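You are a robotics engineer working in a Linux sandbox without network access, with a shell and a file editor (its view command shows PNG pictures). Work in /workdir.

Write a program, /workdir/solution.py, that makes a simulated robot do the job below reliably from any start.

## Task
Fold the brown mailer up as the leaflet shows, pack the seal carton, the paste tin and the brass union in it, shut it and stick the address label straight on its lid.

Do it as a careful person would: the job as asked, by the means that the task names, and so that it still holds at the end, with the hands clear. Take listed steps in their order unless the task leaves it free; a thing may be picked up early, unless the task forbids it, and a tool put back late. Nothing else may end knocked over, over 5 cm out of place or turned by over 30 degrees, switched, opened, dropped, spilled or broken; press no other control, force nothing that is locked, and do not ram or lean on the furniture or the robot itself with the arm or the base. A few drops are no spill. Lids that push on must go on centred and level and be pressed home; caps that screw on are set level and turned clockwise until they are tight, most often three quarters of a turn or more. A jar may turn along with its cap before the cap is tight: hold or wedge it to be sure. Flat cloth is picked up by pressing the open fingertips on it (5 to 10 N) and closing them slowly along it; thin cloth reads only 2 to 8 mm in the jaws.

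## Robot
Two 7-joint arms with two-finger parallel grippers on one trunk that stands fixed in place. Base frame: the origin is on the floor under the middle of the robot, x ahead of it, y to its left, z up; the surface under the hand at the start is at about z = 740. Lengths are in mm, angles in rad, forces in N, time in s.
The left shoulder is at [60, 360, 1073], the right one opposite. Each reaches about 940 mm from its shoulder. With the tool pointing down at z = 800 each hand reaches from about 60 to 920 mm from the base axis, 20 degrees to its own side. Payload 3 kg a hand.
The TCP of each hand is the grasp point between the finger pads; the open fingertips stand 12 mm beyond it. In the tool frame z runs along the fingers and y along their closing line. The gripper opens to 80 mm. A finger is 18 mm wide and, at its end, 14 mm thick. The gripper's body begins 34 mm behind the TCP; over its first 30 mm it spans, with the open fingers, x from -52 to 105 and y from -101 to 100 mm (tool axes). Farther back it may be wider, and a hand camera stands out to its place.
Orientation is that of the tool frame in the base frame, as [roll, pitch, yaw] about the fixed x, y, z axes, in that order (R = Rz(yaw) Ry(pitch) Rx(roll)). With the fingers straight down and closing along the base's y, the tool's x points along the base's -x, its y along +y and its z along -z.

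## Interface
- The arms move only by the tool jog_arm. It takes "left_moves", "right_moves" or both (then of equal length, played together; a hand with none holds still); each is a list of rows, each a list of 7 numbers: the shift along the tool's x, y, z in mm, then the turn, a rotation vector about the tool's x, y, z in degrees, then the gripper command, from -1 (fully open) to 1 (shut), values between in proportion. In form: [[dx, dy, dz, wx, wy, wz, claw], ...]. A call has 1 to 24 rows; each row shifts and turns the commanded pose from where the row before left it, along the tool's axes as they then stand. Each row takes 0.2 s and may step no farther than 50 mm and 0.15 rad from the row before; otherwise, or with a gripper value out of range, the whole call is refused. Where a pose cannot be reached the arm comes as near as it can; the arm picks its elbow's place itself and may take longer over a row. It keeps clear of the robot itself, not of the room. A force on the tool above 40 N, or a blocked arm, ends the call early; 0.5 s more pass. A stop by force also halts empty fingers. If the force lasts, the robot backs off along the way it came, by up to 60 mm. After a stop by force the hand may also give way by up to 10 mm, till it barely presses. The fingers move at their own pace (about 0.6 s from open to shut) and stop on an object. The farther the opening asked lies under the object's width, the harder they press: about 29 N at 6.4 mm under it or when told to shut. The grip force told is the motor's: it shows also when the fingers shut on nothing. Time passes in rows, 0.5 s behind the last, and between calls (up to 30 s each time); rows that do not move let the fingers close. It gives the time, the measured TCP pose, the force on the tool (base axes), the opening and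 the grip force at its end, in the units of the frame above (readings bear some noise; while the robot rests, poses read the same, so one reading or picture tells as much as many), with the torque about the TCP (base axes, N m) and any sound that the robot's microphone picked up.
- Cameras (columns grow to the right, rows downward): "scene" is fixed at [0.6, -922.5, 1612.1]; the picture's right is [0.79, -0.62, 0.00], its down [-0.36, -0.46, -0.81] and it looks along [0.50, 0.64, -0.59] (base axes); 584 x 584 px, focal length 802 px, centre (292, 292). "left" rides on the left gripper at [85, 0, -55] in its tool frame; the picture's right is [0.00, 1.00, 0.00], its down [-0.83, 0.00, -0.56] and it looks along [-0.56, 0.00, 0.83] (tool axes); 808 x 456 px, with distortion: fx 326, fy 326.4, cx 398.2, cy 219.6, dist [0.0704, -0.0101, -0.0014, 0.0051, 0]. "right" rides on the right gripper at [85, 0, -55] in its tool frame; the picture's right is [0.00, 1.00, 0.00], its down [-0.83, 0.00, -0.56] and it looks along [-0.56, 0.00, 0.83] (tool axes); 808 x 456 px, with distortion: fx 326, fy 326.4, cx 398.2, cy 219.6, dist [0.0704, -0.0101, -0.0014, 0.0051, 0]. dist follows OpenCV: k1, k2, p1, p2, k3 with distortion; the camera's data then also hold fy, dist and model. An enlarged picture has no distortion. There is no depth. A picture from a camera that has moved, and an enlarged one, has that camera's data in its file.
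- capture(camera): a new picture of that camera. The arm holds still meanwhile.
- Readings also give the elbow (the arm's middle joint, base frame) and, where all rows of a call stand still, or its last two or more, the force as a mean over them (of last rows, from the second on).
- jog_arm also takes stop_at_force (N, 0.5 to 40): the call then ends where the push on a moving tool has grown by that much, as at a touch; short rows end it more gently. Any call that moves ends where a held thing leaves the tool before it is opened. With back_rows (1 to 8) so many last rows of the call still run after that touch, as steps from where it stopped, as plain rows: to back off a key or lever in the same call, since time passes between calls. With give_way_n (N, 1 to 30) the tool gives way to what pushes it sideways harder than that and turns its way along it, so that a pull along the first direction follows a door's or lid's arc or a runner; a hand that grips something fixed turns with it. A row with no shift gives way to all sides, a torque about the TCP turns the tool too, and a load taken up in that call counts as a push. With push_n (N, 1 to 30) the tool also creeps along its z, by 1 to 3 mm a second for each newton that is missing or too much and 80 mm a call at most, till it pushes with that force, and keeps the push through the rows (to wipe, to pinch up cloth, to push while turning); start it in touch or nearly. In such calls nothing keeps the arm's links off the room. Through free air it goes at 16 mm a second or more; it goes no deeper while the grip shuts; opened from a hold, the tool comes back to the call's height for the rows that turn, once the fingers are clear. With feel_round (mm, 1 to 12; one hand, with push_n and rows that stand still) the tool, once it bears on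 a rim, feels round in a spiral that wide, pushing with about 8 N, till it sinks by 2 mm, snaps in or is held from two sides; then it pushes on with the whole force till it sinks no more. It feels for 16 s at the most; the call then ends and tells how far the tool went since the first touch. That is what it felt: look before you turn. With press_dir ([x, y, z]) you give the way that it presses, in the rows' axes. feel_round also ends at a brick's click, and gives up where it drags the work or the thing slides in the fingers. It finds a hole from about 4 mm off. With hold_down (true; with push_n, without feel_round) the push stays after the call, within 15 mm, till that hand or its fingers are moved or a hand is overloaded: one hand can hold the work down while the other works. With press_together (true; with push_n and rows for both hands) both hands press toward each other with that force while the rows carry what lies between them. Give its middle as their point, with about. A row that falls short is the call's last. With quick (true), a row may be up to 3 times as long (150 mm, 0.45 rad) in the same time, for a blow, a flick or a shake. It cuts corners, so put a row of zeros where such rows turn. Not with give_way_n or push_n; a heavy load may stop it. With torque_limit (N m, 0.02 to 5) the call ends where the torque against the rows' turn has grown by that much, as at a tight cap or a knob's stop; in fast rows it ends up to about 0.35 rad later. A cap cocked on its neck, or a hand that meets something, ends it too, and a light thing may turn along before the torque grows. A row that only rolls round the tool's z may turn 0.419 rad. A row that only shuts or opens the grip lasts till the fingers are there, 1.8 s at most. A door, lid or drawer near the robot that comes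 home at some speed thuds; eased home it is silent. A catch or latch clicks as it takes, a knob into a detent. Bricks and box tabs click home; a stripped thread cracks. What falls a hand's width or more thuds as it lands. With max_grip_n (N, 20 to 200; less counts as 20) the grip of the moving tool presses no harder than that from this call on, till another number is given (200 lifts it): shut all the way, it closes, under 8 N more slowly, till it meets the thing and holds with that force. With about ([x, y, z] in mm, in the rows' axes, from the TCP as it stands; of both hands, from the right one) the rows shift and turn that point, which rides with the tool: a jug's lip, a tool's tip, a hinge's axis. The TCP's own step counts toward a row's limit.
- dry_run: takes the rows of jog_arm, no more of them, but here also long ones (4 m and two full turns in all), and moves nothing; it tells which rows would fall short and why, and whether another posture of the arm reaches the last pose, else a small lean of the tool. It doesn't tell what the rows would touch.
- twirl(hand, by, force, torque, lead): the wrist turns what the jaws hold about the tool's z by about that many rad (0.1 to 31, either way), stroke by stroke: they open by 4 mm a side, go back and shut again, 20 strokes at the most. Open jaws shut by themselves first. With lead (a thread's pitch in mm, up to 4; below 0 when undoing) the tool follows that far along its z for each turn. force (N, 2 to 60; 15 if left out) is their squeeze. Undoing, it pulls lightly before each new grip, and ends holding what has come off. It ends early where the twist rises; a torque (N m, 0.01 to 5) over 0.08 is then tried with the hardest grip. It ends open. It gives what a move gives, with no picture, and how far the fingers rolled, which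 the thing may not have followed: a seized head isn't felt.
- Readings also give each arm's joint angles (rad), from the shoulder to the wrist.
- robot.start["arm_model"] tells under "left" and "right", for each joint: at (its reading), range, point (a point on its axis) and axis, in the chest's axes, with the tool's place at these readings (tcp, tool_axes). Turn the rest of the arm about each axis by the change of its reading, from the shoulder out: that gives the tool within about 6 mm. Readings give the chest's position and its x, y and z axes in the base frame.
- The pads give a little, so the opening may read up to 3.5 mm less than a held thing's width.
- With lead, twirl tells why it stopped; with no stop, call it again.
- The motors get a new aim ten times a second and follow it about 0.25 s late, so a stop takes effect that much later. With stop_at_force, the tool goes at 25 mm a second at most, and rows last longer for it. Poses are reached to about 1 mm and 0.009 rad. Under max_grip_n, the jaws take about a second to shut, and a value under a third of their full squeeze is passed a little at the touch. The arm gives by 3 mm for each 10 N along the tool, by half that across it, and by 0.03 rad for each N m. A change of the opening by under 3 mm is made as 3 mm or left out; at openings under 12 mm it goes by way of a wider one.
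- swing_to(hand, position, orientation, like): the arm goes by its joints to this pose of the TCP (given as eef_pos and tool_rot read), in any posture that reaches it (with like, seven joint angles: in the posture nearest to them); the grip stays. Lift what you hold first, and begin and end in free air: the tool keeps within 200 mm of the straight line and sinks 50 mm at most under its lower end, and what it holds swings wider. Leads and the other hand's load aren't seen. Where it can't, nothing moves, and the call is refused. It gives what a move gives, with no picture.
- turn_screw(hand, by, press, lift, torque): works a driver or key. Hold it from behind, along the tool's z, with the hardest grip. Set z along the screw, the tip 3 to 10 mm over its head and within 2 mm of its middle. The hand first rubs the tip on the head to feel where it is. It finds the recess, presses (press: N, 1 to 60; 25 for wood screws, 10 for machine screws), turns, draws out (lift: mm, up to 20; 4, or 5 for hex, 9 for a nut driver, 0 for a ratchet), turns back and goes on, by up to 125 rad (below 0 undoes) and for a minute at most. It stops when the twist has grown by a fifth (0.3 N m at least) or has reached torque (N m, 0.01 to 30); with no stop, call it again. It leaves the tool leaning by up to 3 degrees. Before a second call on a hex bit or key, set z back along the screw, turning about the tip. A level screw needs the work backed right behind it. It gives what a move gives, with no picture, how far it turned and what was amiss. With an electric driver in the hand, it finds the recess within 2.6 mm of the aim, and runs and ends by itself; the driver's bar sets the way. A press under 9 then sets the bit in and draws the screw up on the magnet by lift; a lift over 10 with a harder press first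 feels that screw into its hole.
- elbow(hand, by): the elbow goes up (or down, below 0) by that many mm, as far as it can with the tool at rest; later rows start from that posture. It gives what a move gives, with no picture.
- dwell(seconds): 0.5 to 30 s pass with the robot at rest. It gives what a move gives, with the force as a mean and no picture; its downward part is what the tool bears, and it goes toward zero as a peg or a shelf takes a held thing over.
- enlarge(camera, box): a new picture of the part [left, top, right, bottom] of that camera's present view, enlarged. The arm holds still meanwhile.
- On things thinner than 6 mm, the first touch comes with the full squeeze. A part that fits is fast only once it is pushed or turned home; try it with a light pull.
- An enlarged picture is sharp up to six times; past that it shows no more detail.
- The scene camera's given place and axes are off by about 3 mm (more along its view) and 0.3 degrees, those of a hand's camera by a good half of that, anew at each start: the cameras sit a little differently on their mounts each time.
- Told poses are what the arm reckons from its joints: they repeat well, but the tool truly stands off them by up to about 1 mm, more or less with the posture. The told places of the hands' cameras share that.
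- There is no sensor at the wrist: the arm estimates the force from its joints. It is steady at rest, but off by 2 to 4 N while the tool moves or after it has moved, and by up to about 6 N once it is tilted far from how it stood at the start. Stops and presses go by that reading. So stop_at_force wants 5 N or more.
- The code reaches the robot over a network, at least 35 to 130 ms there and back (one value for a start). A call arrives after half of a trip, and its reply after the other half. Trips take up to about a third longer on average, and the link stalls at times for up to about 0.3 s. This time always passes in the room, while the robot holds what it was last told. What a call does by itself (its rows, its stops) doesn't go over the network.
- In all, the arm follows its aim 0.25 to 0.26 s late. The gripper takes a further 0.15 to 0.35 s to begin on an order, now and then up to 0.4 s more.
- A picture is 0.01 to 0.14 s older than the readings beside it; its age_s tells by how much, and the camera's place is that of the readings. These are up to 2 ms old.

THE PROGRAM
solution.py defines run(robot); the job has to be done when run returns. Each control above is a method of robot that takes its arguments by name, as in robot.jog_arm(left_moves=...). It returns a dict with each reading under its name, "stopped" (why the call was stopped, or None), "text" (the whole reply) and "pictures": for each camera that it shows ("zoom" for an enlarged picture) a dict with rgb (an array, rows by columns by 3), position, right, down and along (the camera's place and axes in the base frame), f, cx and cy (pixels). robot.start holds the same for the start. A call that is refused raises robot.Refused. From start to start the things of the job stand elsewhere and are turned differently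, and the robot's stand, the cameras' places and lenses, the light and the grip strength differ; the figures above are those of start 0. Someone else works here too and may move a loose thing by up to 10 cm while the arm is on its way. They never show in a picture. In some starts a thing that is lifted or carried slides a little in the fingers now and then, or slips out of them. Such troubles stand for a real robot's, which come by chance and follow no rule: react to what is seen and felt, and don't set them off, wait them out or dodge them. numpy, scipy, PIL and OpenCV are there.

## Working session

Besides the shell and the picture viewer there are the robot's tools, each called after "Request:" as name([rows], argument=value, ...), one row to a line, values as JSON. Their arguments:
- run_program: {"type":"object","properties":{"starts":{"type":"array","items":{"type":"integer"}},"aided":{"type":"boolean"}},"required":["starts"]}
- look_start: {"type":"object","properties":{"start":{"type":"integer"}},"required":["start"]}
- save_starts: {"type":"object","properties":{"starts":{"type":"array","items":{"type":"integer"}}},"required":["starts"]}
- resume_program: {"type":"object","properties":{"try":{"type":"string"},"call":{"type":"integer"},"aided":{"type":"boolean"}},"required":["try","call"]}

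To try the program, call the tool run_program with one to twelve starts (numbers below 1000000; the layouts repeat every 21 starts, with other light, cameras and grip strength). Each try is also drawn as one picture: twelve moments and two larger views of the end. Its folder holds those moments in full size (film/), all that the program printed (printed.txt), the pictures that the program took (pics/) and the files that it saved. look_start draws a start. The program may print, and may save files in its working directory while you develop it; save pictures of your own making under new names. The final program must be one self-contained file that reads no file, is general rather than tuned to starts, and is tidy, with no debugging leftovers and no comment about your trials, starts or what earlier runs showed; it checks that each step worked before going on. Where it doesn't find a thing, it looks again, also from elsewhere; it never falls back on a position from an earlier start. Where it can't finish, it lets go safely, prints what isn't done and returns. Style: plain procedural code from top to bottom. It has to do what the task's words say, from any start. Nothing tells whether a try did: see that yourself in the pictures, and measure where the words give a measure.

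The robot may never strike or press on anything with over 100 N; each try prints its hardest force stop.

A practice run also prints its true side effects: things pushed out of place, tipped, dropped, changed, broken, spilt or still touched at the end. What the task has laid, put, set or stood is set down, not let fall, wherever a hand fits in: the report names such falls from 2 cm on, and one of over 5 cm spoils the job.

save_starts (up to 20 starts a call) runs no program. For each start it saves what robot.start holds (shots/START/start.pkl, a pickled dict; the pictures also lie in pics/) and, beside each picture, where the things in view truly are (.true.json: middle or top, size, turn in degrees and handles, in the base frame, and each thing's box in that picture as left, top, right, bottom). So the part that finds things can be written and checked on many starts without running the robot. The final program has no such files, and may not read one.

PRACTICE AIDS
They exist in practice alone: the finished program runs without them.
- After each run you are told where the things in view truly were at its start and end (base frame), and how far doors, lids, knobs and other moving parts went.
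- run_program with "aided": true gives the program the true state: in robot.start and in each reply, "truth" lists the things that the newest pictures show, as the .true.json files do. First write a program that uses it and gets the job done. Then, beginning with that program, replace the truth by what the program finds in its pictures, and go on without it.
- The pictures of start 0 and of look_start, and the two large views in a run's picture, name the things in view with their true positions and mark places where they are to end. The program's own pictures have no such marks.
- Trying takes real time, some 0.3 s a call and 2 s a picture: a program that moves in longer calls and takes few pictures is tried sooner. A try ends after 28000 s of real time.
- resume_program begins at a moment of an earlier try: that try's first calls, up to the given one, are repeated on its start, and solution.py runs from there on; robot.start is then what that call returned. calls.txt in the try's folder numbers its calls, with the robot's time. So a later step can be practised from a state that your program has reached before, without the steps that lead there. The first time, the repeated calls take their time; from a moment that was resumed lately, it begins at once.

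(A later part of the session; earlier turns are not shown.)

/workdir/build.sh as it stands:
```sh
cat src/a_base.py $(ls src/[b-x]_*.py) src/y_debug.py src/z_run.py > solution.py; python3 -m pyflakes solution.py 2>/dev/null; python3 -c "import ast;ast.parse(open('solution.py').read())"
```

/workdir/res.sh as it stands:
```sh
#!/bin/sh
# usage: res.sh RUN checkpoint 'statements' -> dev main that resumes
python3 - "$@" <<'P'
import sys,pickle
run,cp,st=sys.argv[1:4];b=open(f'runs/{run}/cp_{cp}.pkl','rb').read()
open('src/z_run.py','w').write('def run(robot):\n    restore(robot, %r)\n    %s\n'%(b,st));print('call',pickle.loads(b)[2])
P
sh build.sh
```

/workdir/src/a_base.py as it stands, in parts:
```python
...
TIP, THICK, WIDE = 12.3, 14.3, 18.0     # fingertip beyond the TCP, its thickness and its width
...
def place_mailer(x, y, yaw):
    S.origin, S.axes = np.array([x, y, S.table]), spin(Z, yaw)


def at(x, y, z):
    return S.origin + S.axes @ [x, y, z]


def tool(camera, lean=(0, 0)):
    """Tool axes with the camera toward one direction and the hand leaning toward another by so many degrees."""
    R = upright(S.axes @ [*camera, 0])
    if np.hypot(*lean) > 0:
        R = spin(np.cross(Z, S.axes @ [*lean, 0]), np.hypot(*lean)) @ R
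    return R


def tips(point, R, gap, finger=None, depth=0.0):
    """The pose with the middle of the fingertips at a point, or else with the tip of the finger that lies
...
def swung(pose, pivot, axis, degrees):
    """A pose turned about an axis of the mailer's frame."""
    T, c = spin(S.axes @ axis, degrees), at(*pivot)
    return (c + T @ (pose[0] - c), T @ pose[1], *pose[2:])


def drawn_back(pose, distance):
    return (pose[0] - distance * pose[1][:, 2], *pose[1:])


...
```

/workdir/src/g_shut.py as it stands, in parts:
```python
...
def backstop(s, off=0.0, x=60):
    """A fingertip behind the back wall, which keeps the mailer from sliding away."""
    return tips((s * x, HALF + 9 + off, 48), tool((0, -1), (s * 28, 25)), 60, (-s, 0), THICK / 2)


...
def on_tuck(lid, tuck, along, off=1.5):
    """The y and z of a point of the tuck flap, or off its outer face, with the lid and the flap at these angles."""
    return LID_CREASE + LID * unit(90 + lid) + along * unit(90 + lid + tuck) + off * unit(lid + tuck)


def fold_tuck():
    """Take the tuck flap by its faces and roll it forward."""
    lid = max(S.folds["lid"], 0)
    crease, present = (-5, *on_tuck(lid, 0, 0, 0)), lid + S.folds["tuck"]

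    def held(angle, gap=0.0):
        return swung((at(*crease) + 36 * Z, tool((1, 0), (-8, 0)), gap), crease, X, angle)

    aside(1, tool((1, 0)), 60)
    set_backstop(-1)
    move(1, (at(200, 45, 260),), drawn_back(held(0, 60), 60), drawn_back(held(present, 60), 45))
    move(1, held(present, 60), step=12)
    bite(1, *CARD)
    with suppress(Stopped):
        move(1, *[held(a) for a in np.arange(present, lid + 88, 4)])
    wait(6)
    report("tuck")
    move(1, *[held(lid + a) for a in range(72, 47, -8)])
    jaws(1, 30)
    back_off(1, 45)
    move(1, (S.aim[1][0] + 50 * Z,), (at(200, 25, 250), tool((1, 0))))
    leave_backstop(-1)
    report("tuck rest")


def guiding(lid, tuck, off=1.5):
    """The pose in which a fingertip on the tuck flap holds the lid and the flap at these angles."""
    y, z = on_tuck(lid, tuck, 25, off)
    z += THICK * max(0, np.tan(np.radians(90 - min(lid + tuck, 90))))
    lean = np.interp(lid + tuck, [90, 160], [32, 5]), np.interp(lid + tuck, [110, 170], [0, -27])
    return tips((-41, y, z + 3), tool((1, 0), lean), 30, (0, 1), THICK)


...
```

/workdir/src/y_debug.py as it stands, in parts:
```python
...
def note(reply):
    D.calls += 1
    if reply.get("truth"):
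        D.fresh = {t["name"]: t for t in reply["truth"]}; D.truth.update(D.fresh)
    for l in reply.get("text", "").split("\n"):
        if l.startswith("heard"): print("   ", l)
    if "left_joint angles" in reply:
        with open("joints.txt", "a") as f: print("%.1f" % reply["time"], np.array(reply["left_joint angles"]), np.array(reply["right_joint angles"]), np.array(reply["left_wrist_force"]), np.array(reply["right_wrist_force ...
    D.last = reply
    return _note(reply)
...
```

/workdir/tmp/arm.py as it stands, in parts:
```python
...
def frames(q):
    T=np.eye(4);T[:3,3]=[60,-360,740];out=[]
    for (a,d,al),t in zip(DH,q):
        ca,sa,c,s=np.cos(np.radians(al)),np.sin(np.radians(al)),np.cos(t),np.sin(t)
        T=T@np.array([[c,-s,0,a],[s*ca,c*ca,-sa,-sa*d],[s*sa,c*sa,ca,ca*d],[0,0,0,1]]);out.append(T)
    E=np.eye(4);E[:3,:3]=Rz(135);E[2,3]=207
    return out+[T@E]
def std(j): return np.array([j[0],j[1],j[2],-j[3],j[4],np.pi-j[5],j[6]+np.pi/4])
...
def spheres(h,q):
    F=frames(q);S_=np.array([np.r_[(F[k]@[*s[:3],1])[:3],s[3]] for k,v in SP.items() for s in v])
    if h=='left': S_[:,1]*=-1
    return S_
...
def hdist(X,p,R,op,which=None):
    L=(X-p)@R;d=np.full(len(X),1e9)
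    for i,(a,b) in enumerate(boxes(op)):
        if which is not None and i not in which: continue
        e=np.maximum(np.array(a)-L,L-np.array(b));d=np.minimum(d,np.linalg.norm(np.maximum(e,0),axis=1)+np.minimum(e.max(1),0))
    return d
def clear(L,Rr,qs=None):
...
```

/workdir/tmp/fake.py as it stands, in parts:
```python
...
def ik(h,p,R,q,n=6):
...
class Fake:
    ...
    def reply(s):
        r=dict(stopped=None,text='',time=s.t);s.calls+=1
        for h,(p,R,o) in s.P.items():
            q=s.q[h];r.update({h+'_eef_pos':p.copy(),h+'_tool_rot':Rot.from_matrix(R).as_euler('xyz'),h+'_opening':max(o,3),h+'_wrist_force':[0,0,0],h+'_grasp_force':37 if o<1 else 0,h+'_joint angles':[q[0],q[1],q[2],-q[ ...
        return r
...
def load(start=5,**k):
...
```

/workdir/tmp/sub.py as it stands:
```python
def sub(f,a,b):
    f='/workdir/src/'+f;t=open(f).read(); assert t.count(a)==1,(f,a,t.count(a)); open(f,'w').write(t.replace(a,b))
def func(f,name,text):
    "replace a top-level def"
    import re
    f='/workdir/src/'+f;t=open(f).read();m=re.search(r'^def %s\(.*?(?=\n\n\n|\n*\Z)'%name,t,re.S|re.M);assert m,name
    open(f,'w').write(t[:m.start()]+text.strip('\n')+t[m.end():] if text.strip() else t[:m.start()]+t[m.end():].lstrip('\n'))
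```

Request:
resume_program(try="067_start15", call=670, aided=true)

```text
start 15: the program crashed; ended at 1248 s after 81 calls; force stops 0; side effects: none; picture: runs/069_start15/film.png
truly, at the start (base frame, mm): brown mailer middle [652.0, -99.0, 741.0], turned -1.0 degrees; seal carton middle [858.0, 158.0, 748.0], turned 73.0 degrees; brown mailer inside top [652.0, -95.0, 743.0], turned -1.0 degrees; paste tin middle [510.0, 237.0, 748.0], turned 138.0 degrees; brass union middle [712.0, 218.0, 748.0], turned 166.0 degrees; address label middle [592.0, -377.0, 815.0], turned -62.0 degrees; label feeder middle [632.0, -355.0, 777.0], turned -62.0 degrees; brown mailer front wall middle [650.0, -181.0, 741.0], turned to 0.0 degrees (shut 90.0, open 0.0); brown mailer left front ear middle [537.0, -177.0, 741.0], turned to -0.0 degrees (shut 90.0, open 0.0); brown mailer tuck flap middle [658.0, 142.0, 741.0], turned to -0.0 degrees (shut 90.0, open 0.0); brown mailer left outer wall middle [529.0, -96.0, 741.0], turned to -0.0 degrees (shut 90.0, open 0.0); brown mailer left lid wing middle [553.0, 68.0, 741.0], turned to 0.0 degrees (shut 90.0, open 0.0); brown mailer left wall top middle [497.0, -95.0, 741.0], turned to 0.0 degrees (shut 90.0, open 0.0); brown mailer lid middle [656.0, 64.0, 741.0], turned to -0.0 degrees (shut 90.0, open 0.0); brown mailer right front ear middle [763.0, -183.0, 741.0], turned to -0.0 degrees (shut 90.0, open 0.0); brown mailer left inner wall middle [465.0, -94.0, 741.0], turned to 0.0 degrees (shut 90.0, open 0.0)
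truly, at the end (base frame, mm): brown mailer middle [560.0, 142.0, 741.0], turned -89.0 degrees; seal carton middle [559.0, 174.0, 751.0], turned 177.0 degrees; brown mailer inside top [564.0, 142.0, 743.0], turned -89.0 degrees; paste tin middle [573.0, 107.0, 752.0], turned 135.0 degrees; brass union middle [535.0, 123.0, 751.0], turned -94.0 degrees; address label middle [592.0, -377.0, 815.0], turned -62.0 degrees; brown mailer left lid wing middle [589.0, 222.0, 851.0], turned to 98.0 degrees (shut 90.0, open 0.0); brown mailer right lid wing middle [592.0, 63.0, 851.0], turned to 96.4 degrees (shut 90.0, open 0.0); brown mailer tuck flap middle [607.0, 143.0, 928.0], turned to 1.1 degrees (shut 90.0, open 0.0); brown mailer left wall top middle [559.0, 232.0, 800.0], turned to 89.9 degrees (shut 90.0, open 0.0); brown mailer right wall top middle [562.0, 52.0, 800.0], turned to 89.8 degrees (shut 90.0, open 0.0); brown mailer lid middle [611.0, 143.0, 851.0], turned to 3.4 degrees (shut 90.0, open 0.0); brown mailer left outer wall middle [558.0, 236.0, 771.0], turned to 89.5 degrees (shut 90.0, open 0.0); brown mailer left back ear middle [589.0, 233.0, 769.0], turned to 89.5 degrees (shut 90.0, open 0.0); brown mailer right outer wall middle [562.0, 49.0, 771.0], turned to 89.5 degrees (shut 90.0, open 0.0); brown mailer left inner wall middle [559.0, 229.0, 771.0], turned to 89.4 degrees (shut 90.0, open 0.0)
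truly, parts that move: brown mailer front wall turns from 90 (shut) to 0 (open) degrees: 0 at the start, 0 to 89.9 on the way, 89.9 at the end; brown mailer left front ear turns from 90 (shut) to 0 (open) degrees: -0 at the start, -0 to 89.7 on the way, 89.5 at the end; brown mailer tuck flap turns from 90 (shut) to 0 (open) degrees: -0 at the start, -0 to 1.1 on the way, 1.1 at the end; brown mailer left outer wall turns from 90 (shut) to 0 (open) degrees: -0 at the start, -0 to 89.7 on the way, 89.5 at the end; brown mailer left lid wing turns from 90 (shut) to 0 (open) degrees: 0 at the start, 0 to 165.3 on the way, 98 at the end; brown mailer left wall top turns from 90 (shut) to 0 (open) degrees: 0 at the start, 0 to 91.1 on the way, 89.9 at the end; brown mailer lid turns from 90 (shut) to 0 (open) degrees: -0 at the start, -0.2 to 3.4 on the way, 3.4 at the end; brown mailer right front ear turns from 90 (shut) to 0 (open) degrees: -0 at the start, -0 to 90 on the way, 89.5 at the end
  !! right t=1148  err [  4.1 -10.3  14.3] ['an: row 9 (row 9: the arm would meet the other arm; short by 12.0 mm and 0.0 rad)'] [ 0.7  0.8  0.   1.  -0.1  1.4 -0.8]
  mailer t=1171 [563. 141. -90.] err [ 1.2 -1.4 -0.4] 0.92 lid=4/3 tuck flap=-1/1
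  !! right t=1186  err [  2.7 -10.5  14.5] ['an: row 9 (row 9: the arm would meet the other arm; short by 12.0 mm and 0.0 rad)'] [ 0.7  0.8  0.1  1.  -0.1  1.4 -0.8]
  mailer t=1211 [563. 139. -90.] err [ 1.5 -2.5  0. ] 0.93 lid=4/3 tuck flap=-0/1
  !! right t=1224  err [ 4.1 -9.6 15.1] ['an: row 9 (row 9: the arm would meet the other arm; short by 12.0 mm and 0.0 rad)'] [ 0.7  0.8  0.1  1.  -0.1  1.4 -0.8]
  mailer t=1247 [561. 141. -89.] err [ 1.  -1.5 -0.2] 0.93 lid=4/3 tuck flap=-1/1
Traceback (most recent call last):
  File "solution.py", line 1466, in run
    D.quiet=False; fold(fold_tuck, dict(lid=2, tuck=48), dict(tuck=33)); checkpoint("tuck"); shut_lid(); inspect(dict(lid=90,tuck=90)); checkpoint("shut")
                   ~~~~^^^^^^^^^^^^^^^^^^^^^^^^^^^^^^^^^^^^^^^^^^^^^^^^
  File "solution.py", line 1366, in fold
    raise Failed("it did not stay folded: " + ", ".join(least))
<run_path>.Failed: it did not stay folded: tuck
```

```bash
cd /workdir/tmp; awk '$1>1143 && $1<1149' ../runs/069_start15/joints.txt | cut -c1-80; cat > t9.py <<'P'
from fake import *
import arm
def gap(ql,qr):
    a,b=spheres('left',ql),spheres('right',qr)
    D=np.linalg.norm(a[:,None,:3]-b[None,:,:3],axis=2)-a[:,None,3]-b[None,:,3]
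    T=frames(qr)[-1];R=(T[:3,3],T[:3,:3],60);return '%.0f/%.0f'%(D.min(),(hdist(a[:,:3],*R)-a[:,3]).min())
QL=[0.1,0.8,-0.1,1.7,0.6,1.2,-0.3]
print('blocked',gap(std(QL),std([0.7,0.8,0.05,1.,-0.1,1.4,-0.8])),'ok',gap(std(QL),std([0.5,0.7,0.2,1.6,0.3,0.7,-1.1])))
g,rb=load(5);globals().update({k:v for k,v in g.items() if not k.startswith('__') and k not in('mailer','ik')})
def user(q): return np.array([q[0],q[1],q[2],-q[3],q[4],np.pi-q[5],q[6]-np.pi/4])
place_mailer(560,150,-90)
for bx in (60,40):
  ql,e=arm.ik('left',*backstop(-1,0,bx)[:2],std(QL),pull=0)
  for x,lean in ((-5,25),(-5,-8),(25,0),(45,0),(45,-8),(25,8)):
    crease=(x,50,163.7)
    held=lambda a:swung((at(*crease)+36*Z,tool((1,0),(lean,0)),0),crease,X,a)
    q,e=arm.ik('right',*drawn_back(held(0),45)[:2],std([0.7,0.8,0.05,1.,-0.1,1.4,-0.8]),pull=0);out=[gap(ql,q)]
    for a in range(0,91,5):
        q,e=arm.ik('right',*held(a)[:2],q,pull=0.02)
        if a in(0,50,90): out.append('%d %s %s e%.0f'%(a,gap(ql,q),user(q)[[2,4,5]].round(1),e))
    print(bx,x,lean,*out)
P
python3 t9.py
```

```text
1144.4 [ 0.1  0.8 -0.1  1.6  0.6  1.2 -0.3] [ 0.5  0.3 -0.1  2.2  0.   0.6 -1.2]
1145.8 [ 0.1  0.8 -0.1  1.7  0.6  1.2 -0.3] [ 0.5  0.3 -0.1  2.2  0.   0.6 -1.2]
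1148.4 [ 0.1  0.8 -0.1  1.7  0.6  1.2 -0.3] [ 0.7  0.8  0.   1.  -0.1  1.4 -0.8]
blocked 71/49 ok 120/93
60 -5 25 96/49 0 73/30 [0.3 0.2 0.7] e0 50 101/57 [-0.3  0.5 -0.4] e0 90 173/82 [-1.2  0.7 -0.6] e6
60 -5 -8 0/-9 0 -2/1 [ 0.1 -0.2  1.3] e0 50 46/35 [-0.  -1.2  0.8] e0 90 142/85 [-0.1 -1.9  1.3] e0
60 25 0 54/36 0 47/35 [ 0.2 -0.1  1.1] e0 50 82/68 [ 0.1 -1.5  0.6] e0 90 167/107 [-0.  -2.1  1.3] e0
60 45 0 73/55 0 66/54 [ 0.2 -0.1  1. ] e0 50 99/87 [ 0.1 -1.5  0.6] e0 90 179/123 [ 0.  -2.1  1.3] e0
60 45 -8 48/39 0 47/44 [ 0.1 -0.2  1.2] e0 50 85/81 [ 0.  -1.4  0.8] e0 90 167/123 [-0.  -1.9  1.3] e0
60 25 8 78/49 0 65/43 [ 0.2 -0.   0.9] e0 50 97/73 [ 0.1 -1.7  0.5] e0 90 178/106 [ 0.  -2.3  1.2] e0
40 -5 25 79/32 0 55/13 [0.3 0.2 0.7] e0 50 87/40 [-0.3  0.5 -0.4] e0 90 160/69 [-1.2  0.7 -0.6] e6
40 -5 -8 -13/-19 0 -19/-13 [ 0.1 -0.2  1.3] e0 50 36/18 [-0.  -1.2  0.8] e0 90 133/72 [-0.1 -1.9  1.3] e0
40 25 0 39/18 0 30/18 [ 0.2 -0.1  1.1] e0 50 69/50 [ 0.1 -1.5  0.6] e0 90 156/92 [-0.  -2.1  1.3] e0
40 45 0 58/37 0 49/36 [ 0.2 -0.1  1. ] e0 50 85/68 [ 0.1 -1.5  0.6] e0 90 167/107 [ 0.  -2.1  1.3] e0
40 45 -8 33/21 0 30/26 [ 0.1 -0.2  1.2] e0 50 71/63 [ 0.  -1.4  0.8] e0 90 155/108 [-0.  -1.9  1.3] e0
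40 25 8 62/32 0 48/26 [ 0.2 -0.   0.9] e0 50 83/55 [ 0.1 -1.7  0.5] e0 90 166/91 [ 0.  -2.3  1.2] e0
```

```bash
cd /workdir/tmp; python3 - <<'P'
from sub import *
sub('g_shut.py','tool((1, 0), (-8, 0)), gap)','tool((1, 0), (3, 0)), gap)')
sub('g_shut.py','(-5, *on_tuck(lid, 0, 0, 0))','(28, *on_tuck(lid, 0, 0, 0))')
sub('y_debug.py','print("%.1f" % reply["time"], np.array(reply["left_joint angles"]), np.array(reply["right_joint angles"])','print("%.1f" % reply["time"], np.round(reply["left_joint angles"], 2).tolist(), np.round(reply["right_joint angles"], 2).tolist()')
P
cd ..; ./res.sh 067_start15 wing1 'D.quiet=False; fold(fold_tuck, dict(lid=2, tuck=48), dict(tuck=33)); checkpoint("tuck"); shut_lid(); inspect(dict(lid=90,tuck=90)); checkpoint("shut")'
```

```text
call 670
```

Request:
resume_program(try="067_start15", call=670, aided=true)

```text
start 15: the program ran to its end; ended at 1254 s after 96 calls; force stops 0; side effects: none; picture: runs/070_start15/film.png
truly, at the start (base frame, mm): brown mailer middle [652.0, -99.0, 741.0], turned -1.0 degrees; seal carton middle [858.0, 158.0, 748.0], turned 73.0 degrees; brown mailer inside top [652.0, -95.0, 743.0], turned -1.0 degrees; paste tin middle [510.0, 237.0, 748.0], turned 138.0 degrees; brass union middle [712.0, 218.0, 748.0], turned 166.0 degrees; address label middle [592.0, -377.0, 815.0], turned -62.0 degrees; label feeder middle [632.0, -355.0, 777.0], turned -62.0 degrees; brown mailer front wall middle [650.0, -181.0, 741.0], turned to 0.0 degrees (shut 90.0, open 0.0); brown mailer left front ear middle [537.0, -177.0, 741.0], turned to -0.0 degrees (shut 90.0, open 0.0); brown mailer tuck flap middle [658.0, 142.0, 741.0], turned to -0.0 degrees (shut 90.0, open 0.0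); brown mailer left outer wall middle [529.0, -96.0, 741.0], turned to -0.0 degrees (shut 90.0, open 0.0); brown mailer left lid wing middle [553.0, 68.0, 741.0], turned to 0.0 degrees (shut 90.0, open 0.0); brown mailer left wall top middle [497.0, -95.0, 741.0], turned to 0.0 degrees (shut 90.0, open 0.0); brown mailer lid middle [656.0, 64.0, 741.0], turned to -0.0 degrees (shut 90.0, open 0.0); brown mailer right front ear middle [763.0, -183.0, 741.0], turned to -0.0 degrees (shut 90.0, open 0.0); brown mailer left inner wall middle [465.0, -94.0, 741.0], turned to 0.0 degrees (shut 90.0, open 0.0)
truly, at the end (base frame, mm): brown mailer middle [563.0, 143.0, 741.0], turned -91.0 degrees; seal carton middle [562.0, 178.0, 751.0], turned 175.0 degrees; brown mailer inside top [567.0, 142.0, 743.0], turned -91.0 degrees; paste tin middle [574.0, 109.0, 752.0], turned 134.0 degrees; brass union middle [537.0, 125.0, 751.0], turned -96.0 degrees; address label middle [592.0, -377.0, 815.0], turned -62.0 degrees; brown mailer left lid wing middle [567.0, 222.0, 828.0], turned to 97.3 degrees (shut 90.0, open 0.0); brown mailer right lid wing middle [566.0, 63.0, 828.0], turned to 96.3 degrees (shut 90.0, open 0.0); brown mailer left wall top middle [564.0, 233.0, 800.0], turned to 89.9 degrees (shut 90.0, open 0.0); brown mailer right wall top middle [562.0, 52.0, 800.0], turned to 89.8 degrees (shut 90.0, open 0.0); brown mailer tuck flap middle [527.0, 143.0, 875.0], turned to 66.7 degrees (shut 90.0, open 0.0); brown mailer left outer wall middle [564.0, 236.0, 771.0], turned to 89.5 degrees (shut 90.0, open 0.0); brown mailer right outer wall middle [562.0, 49.0, 771.0], turned to 89.5 degrees (shut 90.0, open 0.0); brown mailer left inner wall middle [564.0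, 229.0, 771.0], turned to 89.4 degrees (shut 90.0, open 0.0); brown mailer lid middle [584.0, 142.0, 841.0], turned to 36.3 degrees (shut 90.0, open 0.0); brown mailer right inner wall middle [562.0, 56.0, 771.0], turned to 89.5 degrees (shut 90.0, open 0.0)
truly, parts that move: brown mailer front wall turns from 90 (shut) to 0 (open) degrees: 0 at the start, 0 to 89.9 on the way, 89.6 at the end; brown mailer left front ear turns from 90 (shut) to 0 (open) degrees: -0 at the start, -0 to 89.5 on the way, 89.5 at the end; brown mailer tuck flap turns from 90 (shut) to 0 (open) degrees: -0 at the start, -0 to 117.7 on the way, 66.7 at the end; brown mailer left outer wall turns from 90 (shut) to 0 (open) degrees: -0 at the start, -0 to 89.5 on the way, 89.5 at the end; brown mailer left lid wing turns from 90 (shut) to 0 (open) degrees: 0 at the start, 0 to 98 on the way, 97.3 at the end; brown mailer left wall top turns from 90 (shut) to 0 (open) degrees: 0 at the start, 0 to 89.9 on the way, 89.9 at the end; brown mailer lid turns from 90 (shut) to 0 (open) degrees: -0 at the start, -0 to 69.3 on the way, 36.3 at the end; brown mailer right front ear turns from 90 (shut) to 0 (open) degrees: -0 at the start, -0 to 89.5 on the way, 89.5 at the end
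  bite t=1153 2.9
tuck           t=1165 b=89 Lwing=98 lid=3 Rwing=96 tuck flap=88 | d [-2. -0.  1.] -90.0 0 L [ 1. -1. -2.] R [-2. -1.  6.] o 60 3
tuck rest      t=1177 Lwing=98 lid=3 Rwing=96 tuck flap=50 | d [-3. -1.  1.] -90.0 0 L [ 1. -2. -2.] R [-0.  2.  2.] o 60 30
  mailer t=1188 [563. 142. -90.] err [ 1.3 -1.4  0. ] 0.93 lid=3/3 tuck flap=48/50
== tuck: call 703 t=1190 v52
36             t=1211 b=91 f=90 Lwing=98 lid=30 Rwing=96 tuck flap=76 | d [-1. -1.  1.] -90.0 0 L [ 0. -1. -2.] R [ 1. -0.  5.] o 60 30
  give t=1212 [ 0.7 -0.8 -0.1]
43 75          t=1212 b=91 f=90 Lwing=98 lid=39 Rwing=96 tuck flap=79 | d [-1.  1.  1.] -90.0 0 L [ 1. -0. -2.] R [ 0. -1.  7.] o 60 30
  give t=1214 [ 0.8 -0.5 -0.6]
47 90          t=1214 b=91 f=90 Lwing=98 lid=43 Rwing=96 tuck flap=90 | d [-0.  1.  1.] -91.0 0 L [ 1.  1. -2.] R [-0. -2.  5.] o 60 29
  give t=1216 [ 0.4  0.  -1.9]
49 103         t=1216 b=91 f=90 Lwing=98 lid=45 Rwing=96 tuck flap=104 | d [-1. -0.  1.] -91.0 0 L [ 1.  2. -3.] R [ 1. -3.  6.] o 60 29
  give t=1217 [ 1.1  0.2 -0.9]
51 113         t=1217 b=91 f=90 Lwing=98 lid=46 Rwing=96 tuck flap=112 | d [-0.  1.  1.] -91.0 0 L [ 1.  3. -2.] R [-0. -2.  7.] o 60 30
  give t=1219 [ 0.7  0.4 -1.4]
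56 117         t=1219 b=91 f=90 Lwing=98 lid=51 Rwing=96 tuck flap=116 | d [-0.  1.  1.] -91.0 0 L [ 1.  2. -2.] R [-1. -3.  6.] o 60 29
  give t=1220 [ 0.5  0.8 -1.4]
63 116         t=1220 b=91 f=90 Lwing=97 lid=58 Rwing=96 tuck flap=118 | d [-0.  1.  1.] -91.0 0 L [ 1.  2. -2.] R [-2. -3.  6.] o 60 29
  give t=1222 [ 0.6  0.5 -0.7]
69 111         t=1222 b=91 f=90 Lwing=97 lid=65 Rwing=96 tuck flap=113 | d [-0.  1.  1.] -91.0 0 L [ 1.  2. -2.] R [ 0. -1.  6.] o 60 29
  give t=1224 [ 0.9  0.6 -0.1]
74 106         t=1224 b=91 f=90 Lwing=97 lid=69 Rwing=96 tuck flap=110 | d [-0.  1.  1.] -91.0 0 L [ 1.  2. -3.] R [-1. -2.  6.] o 60 29
free           t=1226 b=91 f=90 Lwing=97 lid=59 Rwing=96 tuck flap=85 | d [-0. -0.  1.] -91.0 0 L [ 1. -0. -2.] R [0. 0. 4.] o 60 30
  mailer t=1243 [563. 141. -91.] err [-0.5 -1.7  0.3] 0.87 lid=38/36 tuck flap=66/67
  mailer t=1252 [563. 141. -91.] err [-0.5 -2.2  0.3] 0.87 lid=39/36 tuck flap=65/67
== shut: call 766 t=1254 v56
```

```bash
cd /workdir; cd tmp; cat > t10.py <<'P'
from fake import *
import arm
g,rb=load(5);globals().update({k:v for k,v in g.items() if not k.startswith('__') and k not in('mailer','ik')})
place_mailer(560,150,-90)
def new(lid,tuck,gap,x,back=None,side=(32,5)):
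    y,z=on_tuck(lid,tuck,25,1.5);z+=THICK*max(0,np.tan(np.radians(90-min(lid+tuck,90))))
    lean=np.interp(lid+tuck,[90,160],side),np.interp(lid+tuck,[110,170],[0,-27]) if back is None else back
    return tips((x,y,z+3),tool((1,0),lean),gap,(0,-1),0)
W=[(2,48),(25,53),(36,62),(43,75),(47,90),(51,113),(63,116),(74,106)]
def row(name,poses,bx):
    out=[]
    for P,x in zip(poses,bx):
        c=arm.clear(backstop(-1,0,x),P);out.append('%d/%d/%d'%(c['link'],c['handlink'],c['hand']))
    print(name,*out)
row('old',[guiding(*w) for w in W],[60,60,37,37,37,37,37,37])
for x,bx,side in ((-41,37,(32,5)),(-41,50,(32,12)),(-30,50,(32,12)),(-25,45,(32,15)),(-35,60,(32,12))):
    row((x,bx,side),[new(*w,40,x,None,side) for w in W]+[new(74,106,40,x,b,side) for b in(-15,3)],[60,60]+[bx]*8)
P
python3 t10.py
```

```text
old 65/33/65 73/52/59 57/48/51 56/50/54 63/54/55 75/61/51 89/77/45 101/86/41
(-41, 37, (32, 5)) 65/10/26 59/44/43 35/36/15 26/29/17 26/22/28 35/22/38 48/37/32 57/49/29 35/36/16 24/28/-9
(-41, 50, (32, 12)) 65/10/26 59/44/43 48/47/21 43/45/21 45/41/31 53/40/45 66/54/46 76/67/42 54/55/16 43/29/-11
(-30, 50, (32, 12)) 75/21/31 70/51/45 59/57/29 53/55/26 54/51/34 60/49/47 73/62/47 82/74/43 62/62/17 50/33/-11
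(-25, 45, (32, 15)) 80/25/35 75/54/46 60/58/30 56/57/27 58/54/35 66/53/48 78/66/48 87/79/44 67/68/18 56/36/-11
(-35, 60, (32, 12)) 70/16/28 65/47/44 63/60/33 58/59/29 58/55/36 64/52/48 76/65/48 86/77/44 65/66/18 54/35/-11
```

```bash
cd /workdir; ls; wc -l src/[a-y]_*.py
```

```text
build.sh
dev
go.sh
pics
res.sh
runs
shots
solution.py
src
src_054
src_059
start0
tmp
  230 src/a_base.py
  174 src/b_see.py
  161 src/c_find.py
  232 src/d_goods.py
   73 src/e_square.py
  267 src/f_fold.py
  147 src/g_shut.py
   67 src/h_label.py
   50 src/x_main.py
   62 src/y_debug.py
 1463 total
```

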